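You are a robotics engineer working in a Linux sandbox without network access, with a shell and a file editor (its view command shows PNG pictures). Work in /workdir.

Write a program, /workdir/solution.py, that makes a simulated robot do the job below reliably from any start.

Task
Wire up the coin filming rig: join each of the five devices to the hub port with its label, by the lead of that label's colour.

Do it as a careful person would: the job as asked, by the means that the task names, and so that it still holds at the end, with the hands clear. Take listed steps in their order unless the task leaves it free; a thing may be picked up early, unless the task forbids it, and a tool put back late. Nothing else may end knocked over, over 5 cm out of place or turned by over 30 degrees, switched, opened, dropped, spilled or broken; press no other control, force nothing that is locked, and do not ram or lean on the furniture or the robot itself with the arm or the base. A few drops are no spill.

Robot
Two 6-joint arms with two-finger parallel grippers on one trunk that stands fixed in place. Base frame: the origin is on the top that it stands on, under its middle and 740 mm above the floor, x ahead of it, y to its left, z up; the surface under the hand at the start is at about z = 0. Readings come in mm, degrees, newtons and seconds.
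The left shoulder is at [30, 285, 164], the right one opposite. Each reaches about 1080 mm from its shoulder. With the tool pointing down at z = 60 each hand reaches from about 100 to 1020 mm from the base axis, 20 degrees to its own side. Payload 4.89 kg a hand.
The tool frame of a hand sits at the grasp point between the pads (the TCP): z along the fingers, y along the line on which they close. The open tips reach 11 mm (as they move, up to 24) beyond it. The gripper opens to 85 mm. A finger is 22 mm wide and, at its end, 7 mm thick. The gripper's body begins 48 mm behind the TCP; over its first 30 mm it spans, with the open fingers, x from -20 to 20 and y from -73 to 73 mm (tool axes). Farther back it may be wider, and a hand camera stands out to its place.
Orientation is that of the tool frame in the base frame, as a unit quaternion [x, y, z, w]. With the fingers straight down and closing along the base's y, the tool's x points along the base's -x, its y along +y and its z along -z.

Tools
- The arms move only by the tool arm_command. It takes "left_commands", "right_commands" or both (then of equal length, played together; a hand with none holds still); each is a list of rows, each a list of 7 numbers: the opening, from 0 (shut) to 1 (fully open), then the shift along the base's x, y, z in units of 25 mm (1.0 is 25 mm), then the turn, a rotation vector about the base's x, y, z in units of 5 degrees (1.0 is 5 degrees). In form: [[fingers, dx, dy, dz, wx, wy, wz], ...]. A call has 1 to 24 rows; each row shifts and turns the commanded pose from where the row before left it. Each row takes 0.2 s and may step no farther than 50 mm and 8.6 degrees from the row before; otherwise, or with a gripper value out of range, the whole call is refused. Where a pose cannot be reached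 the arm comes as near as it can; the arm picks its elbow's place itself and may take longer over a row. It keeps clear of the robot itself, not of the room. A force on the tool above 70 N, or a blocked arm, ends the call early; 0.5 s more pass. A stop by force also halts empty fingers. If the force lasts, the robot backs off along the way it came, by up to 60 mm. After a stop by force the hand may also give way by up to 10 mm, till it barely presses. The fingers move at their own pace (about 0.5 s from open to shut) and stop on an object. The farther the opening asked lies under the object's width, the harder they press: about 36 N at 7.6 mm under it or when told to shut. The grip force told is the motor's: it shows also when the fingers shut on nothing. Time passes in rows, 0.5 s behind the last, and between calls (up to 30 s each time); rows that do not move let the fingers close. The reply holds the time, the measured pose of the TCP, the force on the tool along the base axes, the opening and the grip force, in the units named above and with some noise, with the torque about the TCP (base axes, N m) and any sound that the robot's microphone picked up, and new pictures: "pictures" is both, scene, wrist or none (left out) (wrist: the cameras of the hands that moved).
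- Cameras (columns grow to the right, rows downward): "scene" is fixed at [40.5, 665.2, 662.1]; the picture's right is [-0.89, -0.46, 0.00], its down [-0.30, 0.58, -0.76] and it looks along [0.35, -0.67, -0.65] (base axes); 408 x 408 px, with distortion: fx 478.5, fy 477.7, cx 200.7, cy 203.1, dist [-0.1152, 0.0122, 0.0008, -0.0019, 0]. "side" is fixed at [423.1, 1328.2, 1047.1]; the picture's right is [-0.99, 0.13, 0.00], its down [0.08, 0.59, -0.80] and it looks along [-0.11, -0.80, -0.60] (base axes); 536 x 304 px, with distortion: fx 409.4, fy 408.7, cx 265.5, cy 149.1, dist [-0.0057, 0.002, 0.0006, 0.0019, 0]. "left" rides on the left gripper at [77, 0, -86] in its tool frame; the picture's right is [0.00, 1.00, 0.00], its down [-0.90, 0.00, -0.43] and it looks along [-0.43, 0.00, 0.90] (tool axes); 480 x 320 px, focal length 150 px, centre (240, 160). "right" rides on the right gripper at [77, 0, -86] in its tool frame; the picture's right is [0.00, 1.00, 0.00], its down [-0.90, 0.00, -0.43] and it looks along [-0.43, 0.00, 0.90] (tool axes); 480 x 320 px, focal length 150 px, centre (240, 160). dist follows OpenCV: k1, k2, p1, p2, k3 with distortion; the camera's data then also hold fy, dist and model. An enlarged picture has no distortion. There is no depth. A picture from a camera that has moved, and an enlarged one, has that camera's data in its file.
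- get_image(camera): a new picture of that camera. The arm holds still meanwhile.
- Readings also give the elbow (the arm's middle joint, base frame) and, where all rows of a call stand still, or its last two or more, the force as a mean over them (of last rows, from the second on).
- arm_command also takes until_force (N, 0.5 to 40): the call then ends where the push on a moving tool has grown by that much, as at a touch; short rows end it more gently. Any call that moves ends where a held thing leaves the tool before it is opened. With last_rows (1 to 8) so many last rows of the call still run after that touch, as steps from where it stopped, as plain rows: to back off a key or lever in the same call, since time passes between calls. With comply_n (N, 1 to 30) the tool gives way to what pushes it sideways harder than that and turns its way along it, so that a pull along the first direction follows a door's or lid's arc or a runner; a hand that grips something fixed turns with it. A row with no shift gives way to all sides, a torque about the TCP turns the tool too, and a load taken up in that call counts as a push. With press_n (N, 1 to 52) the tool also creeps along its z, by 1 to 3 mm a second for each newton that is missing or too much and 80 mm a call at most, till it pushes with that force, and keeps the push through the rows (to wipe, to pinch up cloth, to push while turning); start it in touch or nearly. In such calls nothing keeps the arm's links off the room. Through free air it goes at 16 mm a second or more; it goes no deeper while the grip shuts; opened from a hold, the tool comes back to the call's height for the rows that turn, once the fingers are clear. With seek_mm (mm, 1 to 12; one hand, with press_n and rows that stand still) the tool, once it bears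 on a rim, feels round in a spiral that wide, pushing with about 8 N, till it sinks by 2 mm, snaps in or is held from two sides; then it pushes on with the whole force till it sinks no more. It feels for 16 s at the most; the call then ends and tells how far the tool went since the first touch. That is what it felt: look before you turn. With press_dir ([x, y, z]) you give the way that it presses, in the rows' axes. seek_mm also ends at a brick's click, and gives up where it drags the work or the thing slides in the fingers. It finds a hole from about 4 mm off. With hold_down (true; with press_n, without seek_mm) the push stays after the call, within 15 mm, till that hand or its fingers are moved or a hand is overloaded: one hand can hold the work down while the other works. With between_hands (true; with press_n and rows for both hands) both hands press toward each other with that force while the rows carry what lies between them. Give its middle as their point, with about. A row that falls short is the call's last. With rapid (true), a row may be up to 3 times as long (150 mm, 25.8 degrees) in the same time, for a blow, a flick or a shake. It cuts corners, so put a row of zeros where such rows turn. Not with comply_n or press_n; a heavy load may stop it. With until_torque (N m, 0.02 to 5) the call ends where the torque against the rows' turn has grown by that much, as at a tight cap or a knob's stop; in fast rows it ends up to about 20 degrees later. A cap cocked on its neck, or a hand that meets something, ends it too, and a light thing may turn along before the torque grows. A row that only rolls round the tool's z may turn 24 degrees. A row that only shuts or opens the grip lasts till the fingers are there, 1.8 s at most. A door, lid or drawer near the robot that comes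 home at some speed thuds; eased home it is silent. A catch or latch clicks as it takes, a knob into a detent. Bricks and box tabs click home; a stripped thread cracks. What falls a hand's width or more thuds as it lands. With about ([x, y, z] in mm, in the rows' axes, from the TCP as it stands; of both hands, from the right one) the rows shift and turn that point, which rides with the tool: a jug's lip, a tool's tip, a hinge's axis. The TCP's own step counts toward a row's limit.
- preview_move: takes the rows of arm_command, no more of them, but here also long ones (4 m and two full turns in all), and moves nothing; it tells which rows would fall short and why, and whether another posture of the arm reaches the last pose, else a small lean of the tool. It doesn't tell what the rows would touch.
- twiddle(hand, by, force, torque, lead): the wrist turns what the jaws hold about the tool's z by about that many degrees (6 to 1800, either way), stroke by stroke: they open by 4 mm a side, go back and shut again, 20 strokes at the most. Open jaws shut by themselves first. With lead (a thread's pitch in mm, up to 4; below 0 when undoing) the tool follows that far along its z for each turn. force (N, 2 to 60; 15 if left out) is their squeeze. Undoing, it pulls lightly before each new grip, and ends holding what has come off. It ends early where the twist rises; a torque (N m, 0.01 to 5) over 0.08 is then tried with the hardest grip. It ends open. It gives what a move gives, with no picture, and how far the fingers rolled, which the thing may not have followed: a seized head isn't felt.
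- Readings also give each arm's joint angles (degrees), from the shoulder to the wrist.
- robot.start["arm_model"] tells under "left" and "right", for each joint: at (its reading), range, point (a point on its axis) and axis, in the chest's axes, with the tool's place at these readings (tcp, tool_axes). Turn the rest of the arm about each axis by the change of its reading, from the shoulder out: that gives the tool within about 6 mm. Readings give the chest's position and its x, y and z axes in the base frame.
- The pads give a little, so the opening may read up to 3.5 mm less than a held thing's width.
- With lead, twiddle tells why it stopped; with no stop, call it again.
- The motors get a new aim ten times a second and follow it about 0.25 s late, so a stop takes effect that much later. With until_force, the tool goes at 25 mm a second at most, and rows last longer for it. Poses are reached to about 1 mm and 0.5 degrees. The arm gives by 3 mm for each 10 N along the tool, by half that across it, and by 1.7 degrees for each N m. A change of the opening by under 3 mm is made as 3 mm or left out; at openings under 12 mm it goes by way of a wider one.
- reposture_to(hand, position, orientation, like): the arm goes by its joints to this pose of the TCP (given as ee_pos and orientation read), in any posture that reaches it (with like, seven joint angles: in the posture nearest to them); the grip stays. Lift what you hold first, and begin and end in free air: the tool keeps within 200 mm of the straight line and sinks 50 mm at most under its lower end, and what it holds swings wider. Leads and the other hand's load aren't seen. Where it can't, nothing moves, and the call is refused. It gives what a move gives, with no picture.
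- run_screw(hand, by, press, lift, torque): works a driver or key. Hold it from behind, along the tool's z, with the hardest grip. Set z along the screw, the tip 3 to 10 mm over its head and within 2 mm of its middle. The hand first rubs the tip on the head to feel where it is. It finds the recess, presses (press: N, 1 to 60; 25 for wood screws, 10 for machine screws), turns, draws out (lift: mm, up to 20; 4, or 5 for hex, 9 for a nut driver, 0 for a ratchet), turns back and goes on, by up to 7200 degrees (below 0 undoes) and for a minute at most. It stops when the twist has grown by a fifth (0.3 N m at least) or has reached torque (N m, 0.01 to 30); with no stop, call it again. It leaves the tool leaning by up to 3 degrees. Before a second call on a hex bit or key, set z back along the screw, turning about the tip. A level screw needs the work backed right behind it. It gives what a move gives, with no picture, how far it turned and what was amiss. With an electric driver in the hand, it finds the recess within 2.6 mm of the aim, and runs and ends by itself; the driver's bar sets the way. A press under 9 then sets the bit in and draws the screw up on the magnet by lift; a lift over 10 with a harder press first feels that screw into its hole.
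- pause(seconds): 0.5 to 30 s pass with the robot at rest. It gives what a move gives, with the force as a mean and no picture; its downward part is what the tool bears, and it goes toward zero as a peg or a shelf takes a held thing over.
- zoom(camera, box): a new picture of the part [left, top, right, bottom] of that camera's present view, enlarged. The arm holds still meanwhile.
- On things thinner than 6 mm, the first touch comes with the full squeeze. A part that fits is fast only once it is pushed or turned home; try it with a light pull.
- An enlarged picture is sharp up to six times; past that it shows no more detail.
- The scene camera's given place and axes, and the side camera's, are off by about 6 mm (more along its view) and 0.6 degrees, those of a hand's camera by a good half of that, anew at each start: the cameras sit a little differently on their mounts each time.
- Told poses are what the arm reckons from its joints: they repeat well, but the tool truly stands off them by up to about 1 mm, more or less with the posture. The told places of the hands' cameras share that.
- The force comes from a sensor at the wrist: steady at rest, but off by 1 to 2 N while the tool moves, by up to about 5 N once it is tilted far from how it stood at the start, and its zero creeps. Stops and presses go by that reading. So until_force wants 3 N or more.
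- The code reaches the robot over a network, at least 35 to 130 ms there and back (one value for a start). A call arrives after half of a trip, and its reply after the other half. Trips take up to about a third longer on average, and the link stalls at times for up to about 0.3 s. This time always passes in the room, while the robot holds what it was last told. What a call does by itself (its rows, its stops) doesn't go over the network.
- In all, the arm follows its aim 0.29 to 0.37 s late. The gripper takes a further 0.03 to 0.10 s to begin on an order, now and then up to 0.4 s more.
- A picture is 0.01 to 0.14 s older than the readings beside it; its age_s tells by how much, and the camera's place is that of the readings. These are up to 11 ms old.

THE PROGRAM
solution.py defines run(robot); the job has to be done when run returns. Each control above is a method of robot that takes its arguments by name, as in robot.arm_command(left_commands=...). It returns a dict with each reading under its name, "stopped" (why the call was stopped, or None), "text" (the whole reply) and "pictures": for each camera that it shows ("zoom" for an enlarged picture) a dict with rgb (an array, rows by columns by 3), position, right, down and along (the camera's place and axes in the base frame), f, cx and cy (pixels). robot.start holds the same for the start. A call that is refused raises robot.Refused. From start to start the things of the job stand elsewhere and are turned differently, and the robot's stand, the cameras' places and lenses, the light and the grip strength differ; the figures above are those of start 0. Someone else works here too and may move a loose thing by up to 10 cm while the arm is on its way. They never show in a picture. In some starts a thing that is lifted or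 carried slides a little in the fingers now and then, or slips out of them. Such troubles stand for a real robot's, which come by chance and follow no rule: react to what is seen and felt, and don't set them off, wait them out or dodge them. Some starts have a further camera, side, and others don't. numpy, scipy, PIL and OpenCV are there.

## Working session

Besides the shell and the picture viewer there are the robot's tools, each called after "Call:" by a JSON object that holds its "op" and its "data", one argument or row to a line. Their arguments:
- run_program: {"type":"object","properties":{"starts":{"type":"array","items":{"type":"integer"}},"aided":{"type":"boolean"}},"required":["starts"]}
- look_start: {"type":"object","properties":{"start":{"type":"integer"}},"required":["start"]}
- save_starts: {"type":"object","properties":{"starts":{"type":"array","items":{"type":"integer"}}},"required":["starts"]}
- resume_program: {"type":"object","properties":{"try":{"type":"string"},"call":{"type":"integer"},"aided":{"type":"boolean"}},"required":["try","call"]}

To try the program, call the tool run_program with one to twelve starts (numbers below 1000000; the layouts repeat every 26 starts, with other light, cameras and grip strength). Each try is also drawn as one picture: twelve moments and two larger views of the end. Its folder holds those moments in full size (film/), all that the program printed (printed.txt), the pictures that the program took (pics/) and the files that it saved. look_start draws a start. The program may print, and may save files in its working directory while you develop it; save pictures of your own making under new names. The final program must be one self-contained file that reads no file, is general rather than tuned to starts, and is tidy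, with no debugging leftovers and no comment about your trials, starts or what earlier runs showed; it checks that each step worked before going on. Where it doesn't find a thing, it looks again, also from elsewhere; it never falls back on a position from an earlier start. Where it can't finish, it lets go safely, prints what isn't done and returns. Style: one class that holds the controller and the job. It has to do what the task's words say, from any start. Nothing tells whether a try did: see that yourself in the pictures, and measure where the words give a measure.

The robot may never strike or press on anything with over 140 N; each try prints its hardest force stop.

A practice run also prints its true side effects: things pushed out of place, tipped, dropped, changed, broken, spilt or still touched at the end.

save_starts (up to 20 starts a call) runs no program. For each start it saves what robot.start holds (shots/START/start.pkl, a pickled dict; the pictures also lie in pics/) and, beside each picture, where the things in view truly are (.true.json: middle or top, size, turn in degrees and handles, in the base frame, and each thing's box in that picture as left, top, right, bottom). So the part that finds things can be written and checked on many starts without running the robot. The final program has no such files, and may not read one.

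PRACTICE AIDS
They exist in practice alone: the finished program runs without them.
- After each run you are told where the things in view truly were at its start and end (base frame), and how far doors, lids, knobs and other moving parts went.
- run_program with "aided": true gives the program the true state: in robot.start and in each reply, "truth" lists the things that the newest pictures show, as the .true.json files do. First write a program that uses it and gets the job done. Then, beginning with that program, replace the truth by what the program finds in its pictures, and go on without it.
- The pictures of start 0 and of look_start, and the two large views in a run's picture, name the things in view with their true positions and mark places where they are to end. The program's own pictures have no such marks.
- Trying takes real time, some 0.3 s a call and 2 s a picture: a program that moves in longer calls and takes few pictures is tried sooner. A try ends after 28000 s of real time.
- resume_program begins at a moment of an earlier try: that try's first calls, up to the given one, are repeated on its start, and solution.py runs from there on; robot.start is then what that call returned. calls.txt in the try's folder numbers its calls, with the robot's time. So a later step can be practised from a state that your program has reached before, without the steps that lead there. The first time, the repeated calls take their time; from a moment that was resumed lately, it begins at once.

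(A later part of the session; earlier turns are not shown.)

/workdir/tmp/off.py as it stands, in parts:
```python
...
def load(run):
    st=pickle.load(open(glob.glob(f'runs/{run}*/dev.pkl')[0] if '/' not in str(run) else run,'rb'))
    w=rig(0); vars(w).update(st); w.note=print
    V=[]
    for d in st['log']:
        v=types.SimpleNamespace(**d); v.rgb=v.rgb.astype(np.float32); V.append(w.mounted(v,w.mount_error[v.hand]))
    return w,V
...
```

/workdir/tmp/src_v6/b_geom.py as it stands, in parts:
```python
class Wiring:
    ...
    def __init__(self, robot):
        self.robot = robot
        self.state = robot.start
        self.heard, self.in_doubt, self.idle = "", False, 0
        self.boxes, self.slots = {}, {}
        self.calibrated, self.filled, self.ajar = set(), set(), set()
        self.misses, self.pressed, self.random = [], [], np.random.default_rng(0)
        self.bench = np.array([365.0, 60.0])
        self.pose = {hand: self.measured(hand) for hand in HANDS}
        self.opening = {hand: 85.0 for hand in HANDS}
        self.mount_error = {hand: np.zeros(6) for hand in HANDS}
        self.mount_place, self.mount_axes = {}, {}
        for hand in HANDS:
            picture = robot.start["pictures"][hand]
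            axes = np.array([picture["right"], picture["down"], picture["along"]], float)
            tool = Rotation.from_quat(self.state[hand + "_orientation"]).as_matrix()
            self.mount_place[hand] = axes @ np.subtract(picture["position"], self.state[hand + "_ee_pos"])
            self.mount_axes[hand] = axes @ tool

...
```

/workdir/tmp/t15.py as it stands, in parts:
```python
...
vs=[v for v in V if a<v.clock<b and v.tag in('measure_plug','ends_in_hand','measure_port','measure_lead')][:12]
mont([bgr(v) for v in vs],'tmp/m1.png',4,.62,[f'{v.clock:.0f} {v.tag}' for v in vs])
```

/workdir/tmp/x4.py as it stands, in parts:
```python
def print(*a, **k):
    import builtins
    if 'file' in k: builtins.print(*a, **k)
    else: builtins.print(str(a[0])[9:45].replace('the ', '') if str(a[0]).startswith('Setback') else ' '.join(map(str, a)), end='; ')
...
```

Call:
{"op": "run_program", "data": {
  "starts": [312,313,314,315,316,317,318,319,320,321,322,323]
}}

```text
start 312: the program ran to its end; ended at 665 s after 457 calls; force stops 0; side effects: none; picture: runs/042_start312/film.png
truly, at the start (base frame, mm): yellow lead middle [211.0, 103.0, 3.0]; yellow plug middle [140.0, 200.0, 6.0], turned 26.0 degrees; yellow plug middle [167.0, 228.0, 6.0], turned 22.0 degrees; red lead middle [286.0, 107.0, 4.0]; red plug middle [311.0, 240.0, 6.0], turned -19.0 degrees; red plug middle [350.0, 214.0, 6.0], turned -16.0 degrees; blue lead middle [169.0, 52.0, 3.0]; blue plug middle [244.0, -59.0, 6.0], turned -145.0 degrees; blue plug middle [258.0, -26.0, 6.0], turned -140.0 degrees; white lead middle [281.0, -117.0, 3.0]; white plug middle [336.0, -233.0, 6.0], turned -144.0 degrees; white plug middle [373.0, -206.0, 6.0], turned -144.0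 degrees; green lead middle [272.0, -369.0, 3.0]; green plug middle [222.0, -489.0, 6.0], turned 168.0 degrees; green plug middle [267.0, -499.0, 6.0], turned 168.0 degrees; video camera middle [454.0, -371.0, 110.0], turned -94.0 degrees
truly, at the end (base frame, mm): yellow lead middle [304.0, 169.0, 15.0]; yellow plug middle [395.0, 323.0, 26.0], turned -71.0 degrees; yellow plug middle [403.0, 36.0, 26.0], turned -91.0 degrees; red lead middle [310.0, 102.0, 15.0]; red plug middle [405.0, 220.0, 26.0], turned -90.0 degrees; red plug middle [405.0, -2.0, 26.0], turned -90.0 degrees; blue lead middle [282.0, 43.0, 13.0]; blue plug middle [403.0, -40.0, 26.0], turned -90.0 degrees; blue plug middle [402.0, 120.0, 26.0], turned -90.0 degrees; white lead middle [282.0, -153.0, 10.0]; white plug middle [402.0, -230.0, 25.0], turned -91.0 degrees; white plug middle [402.0, -78.0, 26.0], turned -88.0 degrees; green lead middle [295.0, -243.0, 13.0]; green plug middle [404.0, -374.0, 26.0], turned -94.0 degrees; green plug middle [405.0, -116.0, 26.0], turned -90.0 degrees; ring light middle [455.0, 343.0, 126.0], turned -71.0 degrees
Setback: the blue plug has slid in the fingers.

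start 313: the program ran to its end; ended at 1559 s after 1182 calls; force stops 0; side effects: none; picture: runs/042_start313/film.png
truly, at the start (base frame, mm): yellow lead middle [313.0, 328.0, 10.0]; yellow plug middle [246.0, 415.0, 6.0], turned 28.0 degrees; yellow plug middle [287.0, 437.0, 6.0], turned 28.0 degrees; red lead middle [213.0, 174.0, 6.0]; red plug middle [175.0, 297.0, 6.0], turned 2.0 degrees; red plug middle [223.0, 305.0, 6.0], turned 7.0 degrees; blue lead middle [200.0, 174.0, 3.0]; blue plug middle [154.0, 55.0, 6.0], turned 151.0 degrees; white lead middle [266.0, 51.0, 4.0]; white plug middle [242.0, -71.0, 7.0], turned 177.0 degrees; white plug middle [282.0, -77.0, 6.0], turned 176.0 degrees; green lead middle [222.0, -89.0, 3.0]; green plug middle [138.0, -188.0, 6.0], turned 151.0 degrees; microphone middle [415.0, 320.0, 96.0], turned -90.0 degrees; ring light middle [392.0, 437.0, 126.0], turned -80.0 degrees; preview monitor middle [398.0, -134.0, 91.0], turned -90.0 degrees
truly, at the end (base frame, mm): yellow lead middle [312.0, 281.0, 21.0]; yellow plug middle [353.0, 137.0, 26.0], turned -89.0 degrees; yellow plug middle [348.0, 433.0, 26.0], turned -79.0 degrees; red lead middle [297.0, 210.0, 31.0]; red plug middle [345.0, 325.0, 26.0], turned -102.0 degrees; red plug middle [354.0, 99.0, 26.0], turned -90.0 degrees; blue lead middle [238.0, 139.0, 12.0]; blue plug middle [352.0, 61.0, 26.0], turned -88.0 degrees; blue plug middle [352.0, 221.0, 26.0], turned -90.0 degrees; white lead middle [304.0, 18.0, 18.0]; white plug middle [352.0, -135.0, 26.0], turned -90.0 degrees; white plug middle [352.0, 23.0, 26.0], turned -91.0 degrees; green lead middle [293.0, -139.0, 16.0]; green plug middle [352.0, -277.0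, 26.0], turned -91.0 degrees; green plug middle [354.0, -15.0, 26.0], turned -90.0 degrees; video camera middle [414.0, -276.0, 110.0], turned -88.0 degrees
Setback: the white plug has slid in the fingers.
Setback: the white plug has slid in the fingers.
Setback: the white plug has slid in the fingers.
Setback: something lies beside the white lead.
Setback: something lies beside the white lead.
Setback: the fingers have not closed on the white lead as they should.
Setback: something lies beside the yellow lead.
Not done: the red lead is not home in the microphone.

start 314: the program ran to its end; ended at 680 s after 493 calls; force stops 0; side effects: none; picture: runs/042_start314/film.png
truly, at the start (base frame, mm): yellow lead middle [163.0, 199.0, 3.0]; yellow plug middle [105.0, 312.0, 6.0], turned 17.0 degrees; yellow plug middle [149.0, 326.0, 6.0], turned 17.0 degrees; red lead middle [370.0, 79.0, 3.0]; red plug middle [317.0, 211.0, 6.0], turned 10.0 degrees; red plug middle [370.0, 195.0, 6.0], turned 24.0 degrees; blue lead middle [106.0, 107.0, 3.0]; blue plug middle [140.0, -16.0, 6.0], turned -154.0 degrees; blue plug middle [181.0, 4.0, 6.0], turned -154.0 degrees; white lead middle [361.0, -43.0, 4.0]; white plug middle [305.0, -163.0, 6.0], turned 168.0 degrees; white plug middle [359.0, -168.0, 6.0], turned 161.0 degrees; green lead middle [230.0, -275.0, 3.0]; preview monitor middle [458.0, -180.0, 91.0], turned -91.0 degrees; video camera middle [465.0, -320.0, 110.0], turned -90.0 degrees; ring light middle [465.0, 370.0, 126.0], turned -90.0 degrees
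truly, at the end (base frame, mm): yellow lead middle [303.0, 228.0, 11.0]; yellow plug middle [402.0, 369.0, 26.0], turned -90.0 degrees; yellow plug middle [402.0, 86.0, 26.0], turned -90.0 degrees; red lead middle [342.0, 118.0, 13.0]; red plug middle [405.0, 270.0, 26.0], turned 90.0 degrees; red plug middle [405.0, 48.0, 26.0], turned -90.0 degrees; blue lead middle [282.0, 86.0, 17.0]; blue plug middle [402.0, 10.0, 26.0], turned -90.0 degrees; blue plug middle [402.0, 170.0, 26.0], turned -89.0 degrees; white lead middle [296.0, -65.0, 12.0]; white plug middle [402.0, -181.0, 26.0], turned -91.0 degrees; white plug middle [402.0, -28.0, 26.0], turned -90.0 degrees; green lead middle [295.0, -193.0, 12.0]; green plug middle [404.0, -320.0, 26.0], turned -90.0 degrees; green plug middle [404.0, -66.0, 26.0], turned -90.0 degrees; video camera middle [466.0, -320.0, 110.0], turned -90.0 degrees

start 315: the program ran to its end; ended at 930 s after 640 calls; force stops 0; side effects: none; picture: runs/042_start315/film.png
truly, at the start (base frame, mm): yellow lead middle [244.0, 229.0, 3.0]; yellow plug middle [220.0, 354.0, 6.0], turned 0.0 degrees; yellow plug middle [266.0, 355.0, 6.0], turned 0.0 degrees; red lead middle [304.0, 3.0, 3.0]; red plug middle [314.0, 137.0, 6.0], turned -15.0 degrees; red plug middle [355.0, 117.0, 6.0], turned -12.0 degrees; blue lead middle [144.0, -7.0, 3.0]; blue plug middle [176.0, -131.0, 6.0], turned -155.0 degrees; blue plug middle [217.0, -111.0, 6.0], turned -155.0 degrees; white lead middle [331.0, -62.0, 5.0]; white plug middle [308.0, -185.0, 6.0], turned -175.0 degrees; white plug middle [356.0, -190.0, 6.0], turned -179.0 degrees; green lead middle [214.0, -317.0, 3.0]; green plug middle [174.0, -441.0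, 6.0], turned 172.0 degrees; green plug middle [219.0, -447.0, 6.0], turned 172.0 degrees; video camera middle [450.0, -380.0, 110.0], turned -96.0 degrees
truly, at the end (base frame, mm): yellow lead middle [305.0, 183.0, 11.0]; yellow plug middle [403.0, 331.0, 26.0], turned -89.0 degrees; yellow plug middle [403.0, 37.0, 26.0], turned -91.0 degrees; red lead middle [279.0, 102.0, 9.0]; red plug middle [381.0, 219.0, 26.0], turned -90.0 degrees; red plug middle [405.0, -1.0, 26.0], turned -90.0 degrees; blue lead middle [318.0, 30.0, 18.0]; blue plug middle [402.0, -39.0, 26.0], turned -91.0 degrees; blue plug middle [402.0, 120.0, 26.0], turned -90.0 degrees; white lead middle [323.0, -85.0, 16.0]; white plug middle [403.0, -229.0, 26.0], turned -90.0 degrees; white plug middle [402.0, -77.0, 26.0], turned -90.0 degrees; green lead middle [321.0, -243.0, 16.0]; green plug middle [403.0, -381.0, 26.0], turned 85.0 degrees; green plug middle [404.0, -116.0, 26.0], turned 90.0 degrees; microphone middle [443.0, 219.0, 96.0], turned -90.0 degrees
Setback: the right arm was stopped on its way (stopped in row 19 (right hand): the force on the tool changed by as much as was asked; the commanded pose now lies on the row's line, as far along as the tool got).
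Setback: the blue plug has slid in the fingers.
Setback: the blue plug has slid in the fingers.

start 316: the program ran to its end; ended at 580 s after 408 calls; force stops 2, the hardest at 70 N; side effects: none; picture: runs/042_start316/film.png
truly, at the start (base frame, mm): yellow lead middle [303.0, 198.0, 3.0]; yellow plug middle [283.0, 296.0, 6.0], turned 37.0 degrees; yellow plug middle [320.0, 324.0, 6.0], turned 37.0 degrees; red lead middle [281.0, 9.0, 3.0]; red plug middle [315.0, 135.0, 6.0], turned -25.0 degrees; red plug middle [356.0, 116.0, 6.0], turned -25.0 degrees; blue lead middle [179.0, 8.0, 3.0]; blue plug middle [204.0, -117.0, 6.0], turned -158.0 degrees; blue plug middle [246.0, -101.0, 6.0], turned -157.0 degrees; white lead middle [364.0, -114.0, 3.0]; white plug middle [294.0, -218.0, 6.0], turned 151.0 degrees; white plug middle [335.0, -240.0, 6.0], turned 151.0 degrees; green lead middle [248.0, -371.0, 3.0]; green plug middle [231.0, -499.0, 6.0], turned -177.0 degrees; green plug middle [277.0, -497.0, 6.0], turned -177.0 degrees; preview monitor middle [465.0, -230.0, 91.0], turned -90.0 degrees
truly, at the end (base frame, mm): yellow lead middle [305.0, 189.0, 11.0]; yellow plug middle [400.0, 330.0, 26.0], turned -86.0 degrees; yellow plug middle [402.0, 37.0, 26.0], turned -91.0 degrees; red lead middle [291.0, 110.0, 10.0]; red plug middle [405.0, 220.0, 26.0], turned -90.0 degrees; red plug middle [405.0, -2.0, 26.0], turned -90.0 degrees; blue lead middle [284.0, 23.0, 13.0]; blue plug middle [402.0, -40.0, 26.0], turned -90.0 degrees; blue plug middle [402.0, 120.0, 26.0], turned -90.0 degrees; white lead middle [302.0, -117.0, 34.0]; white plug middle [402.0, -229.0, 26.0], turned -91.0 degrees; white plug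 middle [402.0, -78.0, 25.0], turned -90.0 degrees; green lead middle [298.0, -254.0, 15.0]; green plug middle [402.0, -377.0, 26.0], turned -86.0 degrees; green plug middle [404.0, -116.0, 26.0], turned -89.0 degrees; video camera middle [463.0, -373.0, 110.0], turned -86.0 degrees

start 317: the program ran to its end; ended at 674 s after 485 calls; force stops 0; side effects: none; picture: runs/042_start317/film.png
truly, at the start (base frame, mm): yellow lead middle [230.0, 288.0, 3.0]; yellow plug middle [172.0, 396.0, 6.0], turned 28.0 degrees; yellow plug middle [213.0, 417.0, 6.0], turned 28.0 degrees; red lead middle [338.0, 112.0, 4.0]; red plug middle [279.0, 223.0, 6.0], turned 11.0 degrees; red plug middle [317.0, 243.0, 6.0], turned 21.0 degrees; blue lead middle [293.0, 140.0, 4.0]; blue plug middle [190.0, 55.0, 6.0], turned 141.0 degrees; blue plug middle [234.0, 32.0, 8.0], turned 135.0 degrees; white lead middle [273.0, -27.0, 3.0]; white plug middle [276.0, -158.0, 6.0], turned -150.0 degrees; white plug middle [316.0, -135.0, 6.0], turned -150.0 degrees; green lead middle [224.0, -253.0, 3.0]; green plug middle [191.0, -378.0, 6.0], turned 176.0 degrees; green plug middle [237.0, -382.0, 6.0], turned 176.0 degrees; preview monitor middle [465.0, -180.0, 91.0], turned -90.0 degrees
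truly, at the end (base frame, mm): yellow lead middle [306.0, 235.0, 13.0]; yellow plug middle [403.0, 376.0, 26.0], turned -90.0 degrees; yellow plug middle [403.0, 86.0, 26.0], turned -91.0 degrees; red lead middle [303.0, 158.0, 12.0]; red plug middle [405.0, 270.0, 26.0], turned -90.0 degrees; red plug middle [405.0, 48.0, 26.0], turned -90.0 degrees; blue lead middle [285.0, 83.0, 10.0]; blue plug middle [402.0, 10.0, 26.0], turned -90.0 degrees; blue plug middle [402.0, 170.0, 26.0], turned -90.0 degrees; white lead middle [285.0, -86.0, 11.0]; white plug middle [402.0, -180.0, 26.0], turned -90.0 degrees; white plug middle [402.0, -28.0, 26.0], turned -90.0 degrees; green lead middle [289.0, -179.0, 12.0]; green plug middle [396.0, -316.0, 26.0], turned -107.0 degrees; green plug middle [404.0, -66.0, 26.0], turned -90.0 degrees; video camera middle [455.0, -333.0, 110.0], turned -106.0 degrees

start 318: the program ran to its end; ended at 1001 s after 704 calls; force stops 0; side effects: none; picture: runs/042_start318/film.png
truly, at the start (base frame, mm): yellow lead middle [238.0, 199.0, 3.0]; yellow plug middle [144.0, 285.0, 6.0], turned 37.0 degrees; yellow plug middle [181.0, 313.0, 6.0], turned 37.0 degrees; red lead middle [271.0, -19.0, 4.0]; red plug middle [297.0, 109.0, 6.0], turned -25.0 degrees; red plug middle [343.0, 89.0, 6.0], turned -17.0 degrees; blue lead middle [232.0, -2.0, 3.0]; blue plug middle [157.0, -107.0, 6.0], turned 155.0 degrees; blue plug middle [201.0, -124.0, 6.0], turned 153.0 degrees; white lead middle [309.0, -54.0, 3.0]; white plug middle [307.0, -179.0, 6.0], turned -170.0 degrees; white plug middle [353.0, -176.0, 6.0], turned -169.0 degrees; green lead middle [256.0, -202.0, 3.0]; green plug middle [259.0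, -332.0, 6.0], turned -169.0 degrees; green plug middle [304.0, -322.0, 6.0], turned -169.0 degrees; video microscope middle [465.0, 120.0, 105.0], turned -90.0 degrees
truly, at the end (base frame, mm): yellow lead middle [310.0, 180.0, 19.0]; yellow plug middle [399.0, 324.0, 26.0], turned -82.0 degrees; yellow plug middle [403.0, 37.0, 26.0], turned -91.0 degrees; red lead middle [293.0, 98.0, 11.0]; red plug middle [404.0, 219.0, 26.0], turned -89.0 degrees; red plug middle [405.0, -2.0, 26.0], turned -90.0 degrees; blue lead middle [305.0, 48.0, 23.0]; blue plug middle [402.0, -40.0, 26.0], turned -91.0 degrees; blue plug middle [402.0, 120.0, 26.0], turned -90.0 degrees; white lead middle [286.0, -164.0, 8.0]; white plug middle [402.0, -230.0, 26.0], turned -90.0 degrees; white plug middle [402.0, -78.0, 25.0], turned -89.0 degrees; green lead middle [340.0, -205.0, 33.0]; green plug middle [401.0, -359.0, 26.0], turned -97.0 degrees; green plug middle [404.0, -116.0, 26.0], turned -90.0 degrees; ring light middle [462.0, 330.0, 126.0], turned -85.0 degrees
Setback: the white plug does not go into the hub.
Setback: the right arm was stopped on its way (stopped in row 8 (right hand): the held thing left the tool; the commanded pose is now the measured one).
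Setback: the white plug has slid in the fingers.
Setback: the right arm was stopped on its way (stopped in row 2 (right hand): the force on the tool changed by as much as was asked; the commanded pose now lies on the row's line, as far along as the tool got).
Setback: the right arm was stopped on its way (stopped in row 6 (right hand): the force on the tool changed by as much as was asked; the commanded pose now lies on the row's line, as far along as the tool got).

start 319: the program ran to its end; ended at 762 s after 561 calls; force stops 0; side effects: none; picture: runs/042_start319/film.png
truly, at the start (base frame, mm): yellow lead middle [232.0, 229.0, 3.0]; yellow plug middle [181.0, 346.0, 6.0], turned 13.0 degrees; yellow plug middle [226.0, 357.0, 6.0], turned 13.0 degrees; red lead middle [365.0, 57.0, 3.0]; red plug middle [322.0, 172.0, 6.0], turned 23.0 degrees; red plug middle [364.0, 190.0, 6.0], turned 23.0 degrees; blue lead middle [251.0, 4.0, 3.0]; blue plug middle [226.0, -121.0, 6.0], turned 179.0 degrees; blue plug middle [272.0, -122.0, 6.0], turned 179.0 degrees; white lead middle [353.0, -242.0, 3.0]; white plug middle [327.0, -367.0, 6.0], turned 179.0 degrees; white plug middle [373.0, -368.0, 6.0], turned 179.0 degrees; green lead middle [255.0, -375.0, 3.0]; green plug middle [260.0, -504.0, 6.0], turned -168.0 degrees; green plug middle [304.0, -495.0, 6.0], turned -168.0 degrees; video camera middle [459.0, -373.0, 110.0], turned -91.0 degrees
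truly, at the end (base frame, mm): yellow lead middle [298.0, 179.0, 11.0]; yellow plug middle [399.0, 323.0, 25.0], turned -85.0 degrees; yellow plug middle [403.0, 42.0, 26.0], turned -90.0 degrees; red lead middle [351.0, 111.0, 16.0]; red plug middle [405.0, 220.0, 26.0], turned -90.0 degrees; red plug middle [405.0, 4.0, 26.0], turned -90.0 degrees; blue lead middle [282.0, 43.0, 10.0]; blue plug middle [402.0, -34.0, 26.0], turned -91.0 degrees; blue plug middle [402.0, 120.0, 26.0], turned -90.0 degrees; white lead middle [327.0, -125.0, 14.0]; white plug middle [403.0, -230.0, 26.0], turned -90.0 degrees; white plug middle [402.0, -73.0, 26.0], turned -88.0 degrees; green lead middle [297.0, -242.0, 12.0]; green plug middle [405.0, -374.0, 26.0], turned -90.0 degrees; green plug middle [404.0, -110.0, 26.0], turned -90.0 degrees; ring light middle [463.0, 327.0, 126.0], turned -86.0 degrees
Setback: something lies beside the red lead.

start 320: the program ran to its end; ended at 695 s after 484 calls; force stops 0; side effects: none; picture: runs/042_start320/film.png
truly, at the start (base frame, mm): yellow lead middle [320.0, 205.0, 6.0]; yellow plug middle [235.0, 297.0, 6.0], turned 34.0 degrees; yellow plug middle [273.0, 323.0, 6.0], turned 34.0 degrees; red lead middle [252.0, 63.0, 4.0]; red plug middle [286.0, 188.0, 6.0], turned -25.0 degrees; red plug middle [328.0, 169.0, 6.0], turned -25.0 degrees; blue lead middle [221.0, -92.0, 3.0]; blue plug middle [218.0, -220.0, 6.0], turned -171.0 degrees; blue plug middle [263.0, -213.0, 6.0], turned -171.0 degrees; white lead middle [365.0, -197.0, 3.0]; white plug middle [315.0, -313.0, 6.0], turned 163.0 degrees; white plug middle [358.0, -326.0, 6.0], turned 163.0 degrees; green lead middle [175.0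, -271.0, 3.0]; green plug middle [224.0, -391.0, 6.0], turned -147.0 degrees; green plug middle [263.0, -366.0, 6.0], turned -147.0 degrees; video camera middle [463.0, -423.0, 110.0], turned -86.0 degrees
truly, at the end (base frame, mm): yellow lead middle [292.0, 122.0, 14.0]; yellow plug middle [389.0, 269.0, 25.0], turned -85.0 degrees; yellow plug middle [403.0, -14.0, 26.0], turned -91.0 degrees; red lead middle [289.0, 60.0, 12.0]; red plug middle [405.0, 169.0, 26.0], turned -89.0 degrees; red plug middle [404.0, -52.0, 26.0], turned -90.0 degrees; blue lead middle [283.0, -14.0, 11.0]; blue plug middle [402.0, -90.0, 26.0], turned -90.0 degrees; blue plug middle [402.0, 70.0, 26.0], turned -90.0 degrees; white lead middle [308.0, -194.0, 16.0]; white plug middle [401.0, -283.0, 26.0], turned -90.0 degrees; white plug middle [402.0, -128.0, 26.0], turned -89.0 degrees; green lead middle [295.0, -295.0, 14.0]; green plug middle [403.0, -425.0, 26.0], turned -87.0 degrees; green plug middle [405.0, -166.0, 26.0], turned -90.0 degrees; ring light middle [452.0, 275.0, 126.0], turned -85.0 degrees
Setback: something lies beside the yellow lead.

start 321: the program ran to its end; ended at 835 s after 536 calls; force stops 0; side effects: none; picture: runs/042_start321/film.png
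truly, at the start (base frame, mm): yellow lead middle [314.0, 314.0, 3.0]; yellow plug middle [236.0, 416.0, 6.0], turned 27.0 degrees; yellow plug middle [277.0, 437.0, 6.0], turned 27.0 degrees; red lead middle [355.0, 228.0, 4.0]; red plug middle [337.0, 357.0, 6.0], turned -2.0 degrees; red plug middle [383.0, 355.0, 6.0], turned -2.0 degrees; blue lead middle [269.0, 68.0, 3.0]; blue plug middle [218.0, -49.0, 6.0], turned 167.0 degrees; blue plug middle [263.0, -60.0, 6.0], turned 167.0 degrees; white lead middle [303.0, -79.0, 3.0]; white plug middle [276.0, -206.0, 6.0], turned -176.0 degrees; white plug middle [322.0, -203.0, 6.0], turned -176.0 degrees; green lead middle [173.0, -157.0, 3.0]; green plug middle [93.0, -260.0, 6.0], turned 152.0 degrees; green plug middle [134.0, -281.0, 6.0], turned 152.0 degrees; ring light middle [465.0, 420.0, 126.0], turned -90.0 degrees
truly, at the end (base frame, mm): yellow lead middle [366.0, 274.0, 22.0]; yellow plug middle [403.0, 420.0, 26.0], turned 152.0 degrees; yellow plug middle [403.0, 136.0, 26.0], turned -89.0 degrees; red lead middle [289.0, 205.0, 11.0]; red plug middle [403.0, 318.0, 26.0], turned -89.0 degrees; red plug middle [404.0, 98.0, 26.0], turned -90.0 degrees; blue lead middle [282.0, 139.0, 11.0]; blue plug middle [402.0, 60.0, 26.0], turned -90.0 degrees; blue plug middle [402.0, 220.0, 26.0], turned -90.0 degrees; white lead middle [298.0, -44.0, 13.0]; white plug middle [402.0, -129.0, 26.0], turned -93.0 degrees; white plug middle [402.0, 22.0, 26.0], turned -89.0 degrees; green lead middle [296.0, -148.0, 12.0]; green plug middle [404.0, -277.0, 26.0], turned -89.0 degrees; green plug middle [404.0, -16.0, 26.0], turned -89.0 degrees; video camera middle [466.0, -276.0, 110.0], turned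 -90.0 degrees
Setback: the white plug does not go into the hub.
Setback: the red plug does not go into the microphone.

start 322: the program ran to its end; ended at 771 s after 494 calls; force stops 0; side effects: none; picture: runs/042_start322/film.png
truly, at the start (base frame, mm): yellow lead middle [286.0, 322.0, 3.0]; yellow plug middle [299.0, 406.0, 6.0], turned 31.0 degrees; yellow plug middle [339.0, 430.0, 6.0], turned 31.0 degrees; red lead middle [368.0, 203.0, 4.0]; red plug middle [292.0, 293.0, 6.0], turned 29.0 degrees; red plug middle [332.0, 315.0, 6.0], turned 29.0 degrees; blue lead middle [269.0, 98.0, 3.0]; blue plug middle [188.0, 0.0, 6.0], turned 151.0 degrees; blue plug middle [228.0, -23.0, 6.0], turned 151.0 degrees; white lead middle [358.0, -113.0, 3.0]; white plug middle [331.0, -238.0, 6.0], turned 178.0 degrees; white plug middle [377.0, -240.0, 6.0], turned 178.0 degrees; green lead middle [85.0, -198.0, 3.0]; green plug middle [136.0, -318.0, 6.0], turned -146.0 degrees; green plug middle [174.0, -292.0, 6.0], turned -146.0 degrees; ring light middle [450.0, 429.0, 126.0], turned -89.0 degrees
truly, at the end (base frame, mm): yellow lead middle [311.0, 291.0, 12.0]; yellow plug middle [402.0, 429.0, 26.0], turned -89.0 degrees; yellow plug middle [402.0, 136.0, 26.0], turned -91.0 degrees; red lead middle [372.0, 179.0, 23.0]; red plug middle [405.0, 319.0, 26.0], turned -89.0 degrees; red plug middle [405.0, 98.0, 26.0], turned -90.0 degrees; blue lead middle [317.0, 157.0, 24.0]; blue plug middle [402.0, 60.0, 26.0], turned -90.0 degrees; blue plug middle [402.0, 220.0, 26.0], turned -90.0 degrees; white lead middle [301.0, -54.0, 15.0]; white plug middle [402.0, -130.0, 26.0], turned -91.0 degrees; white plug middle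 [402.0, 21.0, 26.0], turned -89.0 degrees; green lead middle [294.0, -143.0, 13.0]; green plug middle [404.0, -270.0, 26.0], turned -90.0 degrees; green plug middle [404.0, -16.0, 26.0], turned -90.0 degrees; video camera middle [466.0, -270.0, 110.0], turned -90.0 degrees
Setback: the blue plug does not go into the microscope.

start 323: the program ran to its end; ended at 924 s after 663 calls; force stops 1, the hardest at 73 N; side effects: none; picture: runs/042_start323/film.png
truly, at the start (base frame, mm): yellow lead middle [151.0, 248.0, 3.0]; yellow plug middle [206.0, 363.0, 6.0], turned -36.0 degrees; yellow plug middle [244.0, 336.0, 6.0], turned -36.0 degrees; red lead middle [321.0, 22.0, 3.0]; red plug middle [334.0, 153.0, 6.0], turned -21.0 degrees; red plug middle [378.0, 136.0, 6.0], turned -10.0 degrees; blue lead middle [178.0, -40.0, 3.0]; blue plug middle [184.0, -168.0, 6.0], turned -167.0 degrees; blue plug middle [229.0, -157.0, 6.0], turned -167.0 degrees; white lead middle [314.0, -92.0, 3.0]; white plug middle [292.0, -227.0, 6.0], turned -178.0 degrees; white plug middle [338.0, -205.0, 6.0], turned 171.0 degrees; green lead middle [207.0, -228.0, 25.0]; green plug middle [208.0, -337.0, 6.0], turned -155.0 degrees; green plug middle [250.0, -318.0, 6.0], turned -155.0 degrees; video camera middle [465.0, -370.0, 110.0], turned -90.0 degrees
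truly, at the end (base frame, mm): yellow lead middle [301.0, 180.0, 15.0]; yellow plug middle [398.0, 335.0, 26.0], turned -80.0 degrees; yellow plug middle [403.0, 36.0, 26.0], turned -90.0 degrees; red lead middle [289.0, 109.0, 11.0]; red plug middle [405.0, 219.0, 26.0], turned -89.0 degrees; red plug middle [405.0, -2.0, 26.0], turned -90.0 degrees; blue lead middle [282.0, 41.0, 12.0]; blue plug middle [402.0, -40.0, 26.0], turned -90.0 degrees; blue plug middle [402.0, 120.0, 26.0], turned -90.0 degrees; white lead middle [292.0, -123.0, 12.0]; white plug middle [402.0, -230.0, 26.0], turned -90.0 degrees; white plug middle [402.0, -79.0, 26.0], turned -90.0 degrees; green lead middle [322.0, -246.0, 19.0]; green plug middle [404.0, -370.0, 26.0], turned -90.0 degrees; green plug middle [404.0, -117.0, 26.0], turned -90.0 degrees; video camera middle [466.0, -370.0, 110.0], turned -90.0 degrees
Setback: the white plug is not as it was seen.
Setback: the white plug is not as it was seen.
Setback: the white plug is not as it was seen.
Setback: the fingers have not closed on the white lead as they should.
Setback: the red plug does not go into the hub.
```

```bash
cd /workdir; ls runs/042_start313 runs/042_start313/film; ls runs/042_start313/pics | wc -l; ls runs/042_start313/pics | tail -5; for r in 316 323; do grep -vE "s (arm_command|zoom)$" runs/042_start$r/calls.txt | cut -c1-200| head -40; done
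```

```text
runs/042_start313:
calls.txt
film
film.png
pics
printed.txt
solution.py

runs/042_start313/film:
00_0s.png
01_46s.png
02_106s.png
03_162s.png
04_234s.png
05_371s.png
06_516s.png
07_796s.png
08_934s.png
09_1093s.png
10_1350s.png
11_1559s.png
1260
995_zoom.png
996_zoom.json
996_zoom.png
999_zoom.json
999_zoom.png
```

View /workdir/runs/042_start313/film.png

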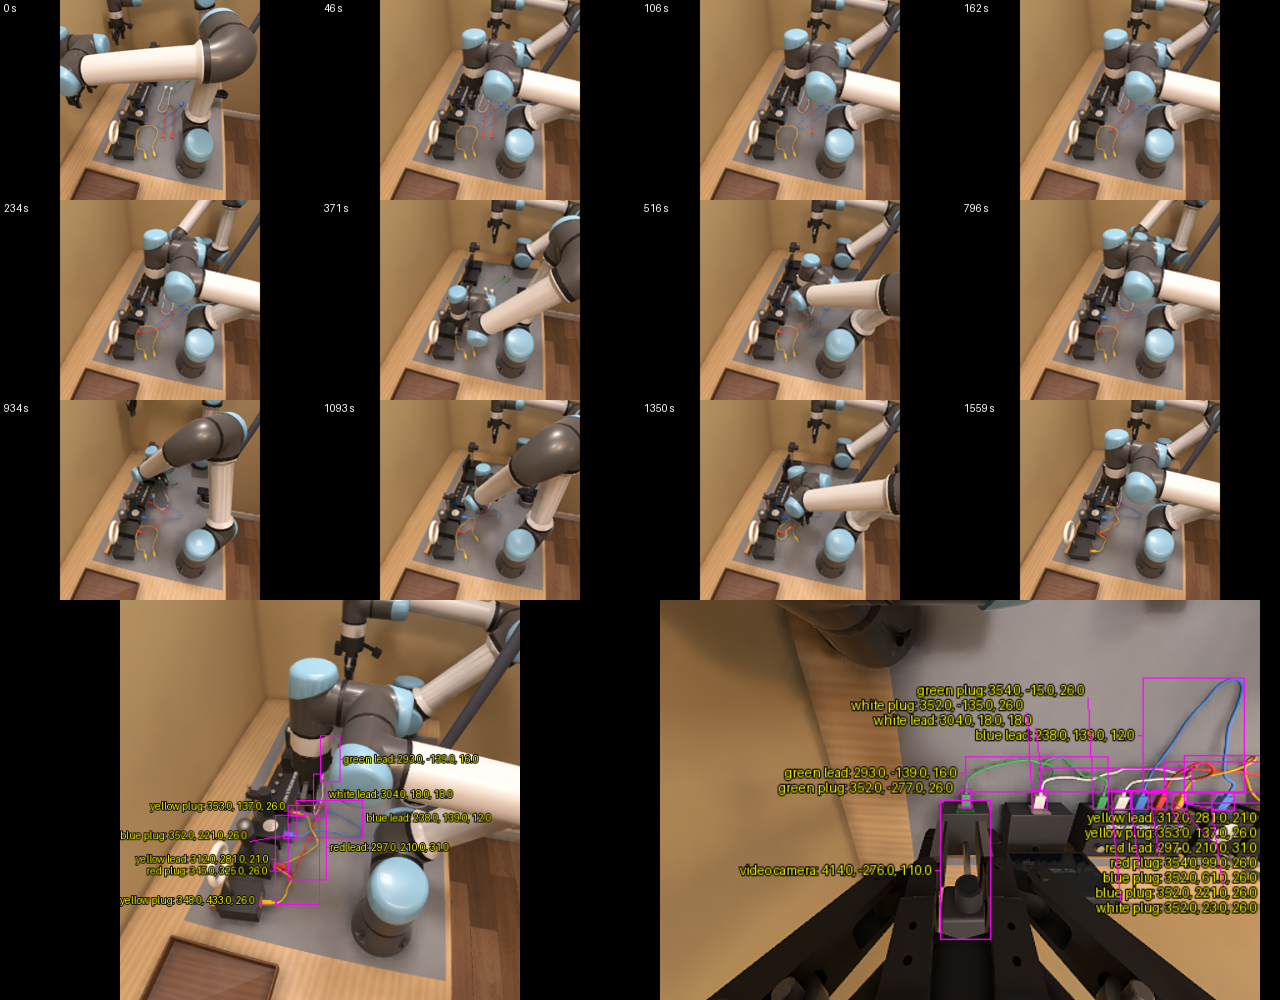

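```bash
cd /workdir && python3 - <<'EOF'
import glob,json,re,cv2,numpy as np
d='runs/042_start313/pics/'
fs=sorted(glob.glob(d+'*_zoom.png'),key=lambda f:int(re.findall(r'(\d+)_zoom',f)[0]))
print(json.load(open(fs[-1][:-3]+'json')))
out=[]
for f in fs[-130:]:
    j=json.load(open(f[:-3]+'json'))
    p=np.array([358,322,26.])-j['position']
    z=p@j['along']; u=j['cx']+j['f']*(p@j['right'])/z; v=j['cy']+j['f']*(p@j['down'])/z
    im=cv2.imread(f)
    if abs(u-im.shape[1]/2)<0.12*im.shape[1] and abs(v-im.shape[0]/2)<0.2*im.shape[0]:
        im=cv2.resize(im,(420,420)); cv2.putText(im,f.split('/')[-1],(5,20),0,.6,(0,255,0),2); out.append(im)
print(len(out))
out=out[-6:]
while len(out)<6: out.append(0*out[0])
cv2.imwrite('tmp/m1.png',np.vstack([np.hstack(out[:3]),np.hstack(out[3:])]))
EOF
tail -3 runs/042_start313/calls.txt; cat runs/042_start316/printed.txt
```

```text
{'position': [189.3, -288.2, 332.9], 'right': [-0.0052, 1.0, 0.0001], 'down': [0.758, 0.0039, 0.6522], 'along': [0.6522, 0.0035, -0.758], 'f': 775.5, 'cx': 216.8, 'cy': 309.7, 'age_s': 0.048}
6
1180 1555.5 s zoom
1181 1557.2 s arm_command
1182 1559.0 s arm_command
```

View /workdir/tmp/m1.png

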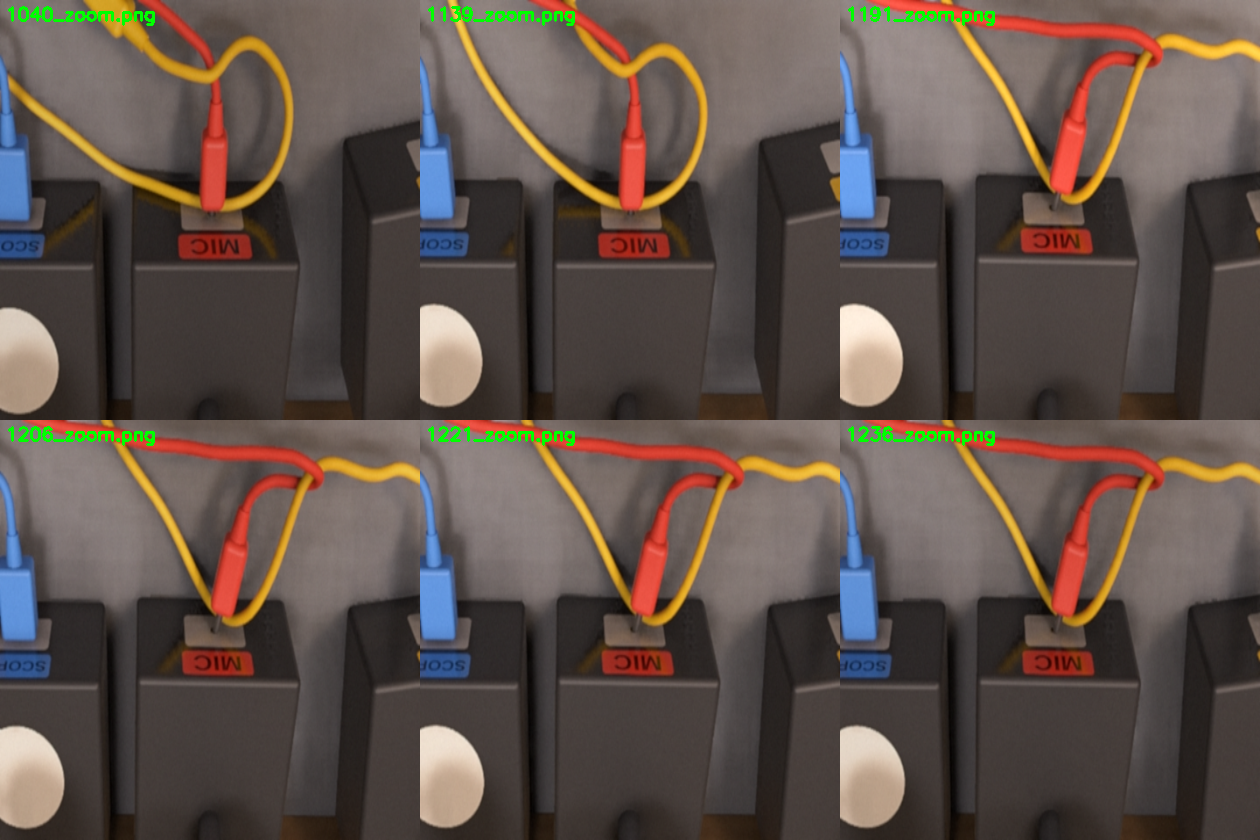

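```bash
cd /workdir && cat > tmp/spot.py <<'EOF'
import glob,json,re,cv2,sys,numpy as np
# spot.py RUN x y z halfmm n [from to]: pictures over time that show a place
d='runs/%s/pics/'%sys.argv[1]; P=np.array(list(map(float,sys.argv[2:5]))); half=float(sys.argv[5]); n=int(sys.argv[6])
lo,hi=(int(sys.argv[7]),int(sys.argv[8])) if len(sys.argv)>7 else (0,1e9)
fs=sorted(glob.glob(d+'*_zoom.png'),key=lambda f:int(re.findall(r'(\d+)_zoom',f)[0]))
times=[l.split()[1] for l in open('runs/%s/calls.txt'%sys.argv[1]) if l.strip().endswith('zoom')]
out=[];last=-99
for f,t in zip(fs,times):
    if not lo<=float(t)<=hi: continue
    j=json.load(open(f[:-3]+'json'))
    if j['position'][2]<300 or j['along'][2]>-0.5: continue
    p=P-j['position']
    z=p@j['along']; u=j['cx']+j['f']*(p@j['right'])/z; v=j['cy']+j['f']*(p@j['down'])/z
    im=cv2.imread(f); r=half*j['f']/z
    if z>0 and 0.6*r<u<im.shape[1]-0.6*r and 0.6*r<v<im.shape[0]-0.6*r and float(t)-last>20:
        last=float(t); s=300/(2*r)
        im=cv2.warpAffine(im,np.float32([[s,0,150-s*u],[0,s,150-s*v]]),(300,300)); cv2.putText(im,t,(5,20),0,.6,(0,255,0),2); out.append(im)
print(len(out))
if len(out)>n: out=[out[int(k)] for k in np.linspace(0,len(out)-1,n)]
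while len(out)%5: out.append(0*out[0])
cv2.imwrite('tmp/m1.png',np.vstack([np.hstack(out[k:k+5]) for k in range(0,len(out),5)]))
EOF
python3 tmp/spot.py 042_start313 310 320 15 110 20
```

```text
2
```

View /workdir/tmp/m1.png

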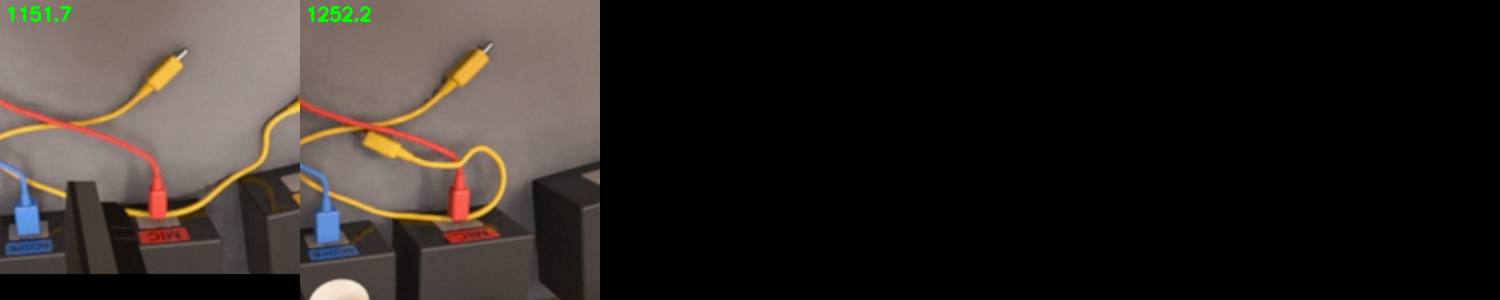

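```bash
cd /workdir && sed -i 's/0.6\*r<u<im.shape\[1\]-0.6\*r and 0.6\*r<v<im.shape\[0\]-0.6\*r/0.15*r<u<im.shape[1]-0.15*r and 0.15*r<v<im.shape[0]-0.15*r/; s/<300 or/<100 or/' tmp/spot.py && python3 tmp/spot.py 042_start313 330 320 15 110 20
```

```text
33
```

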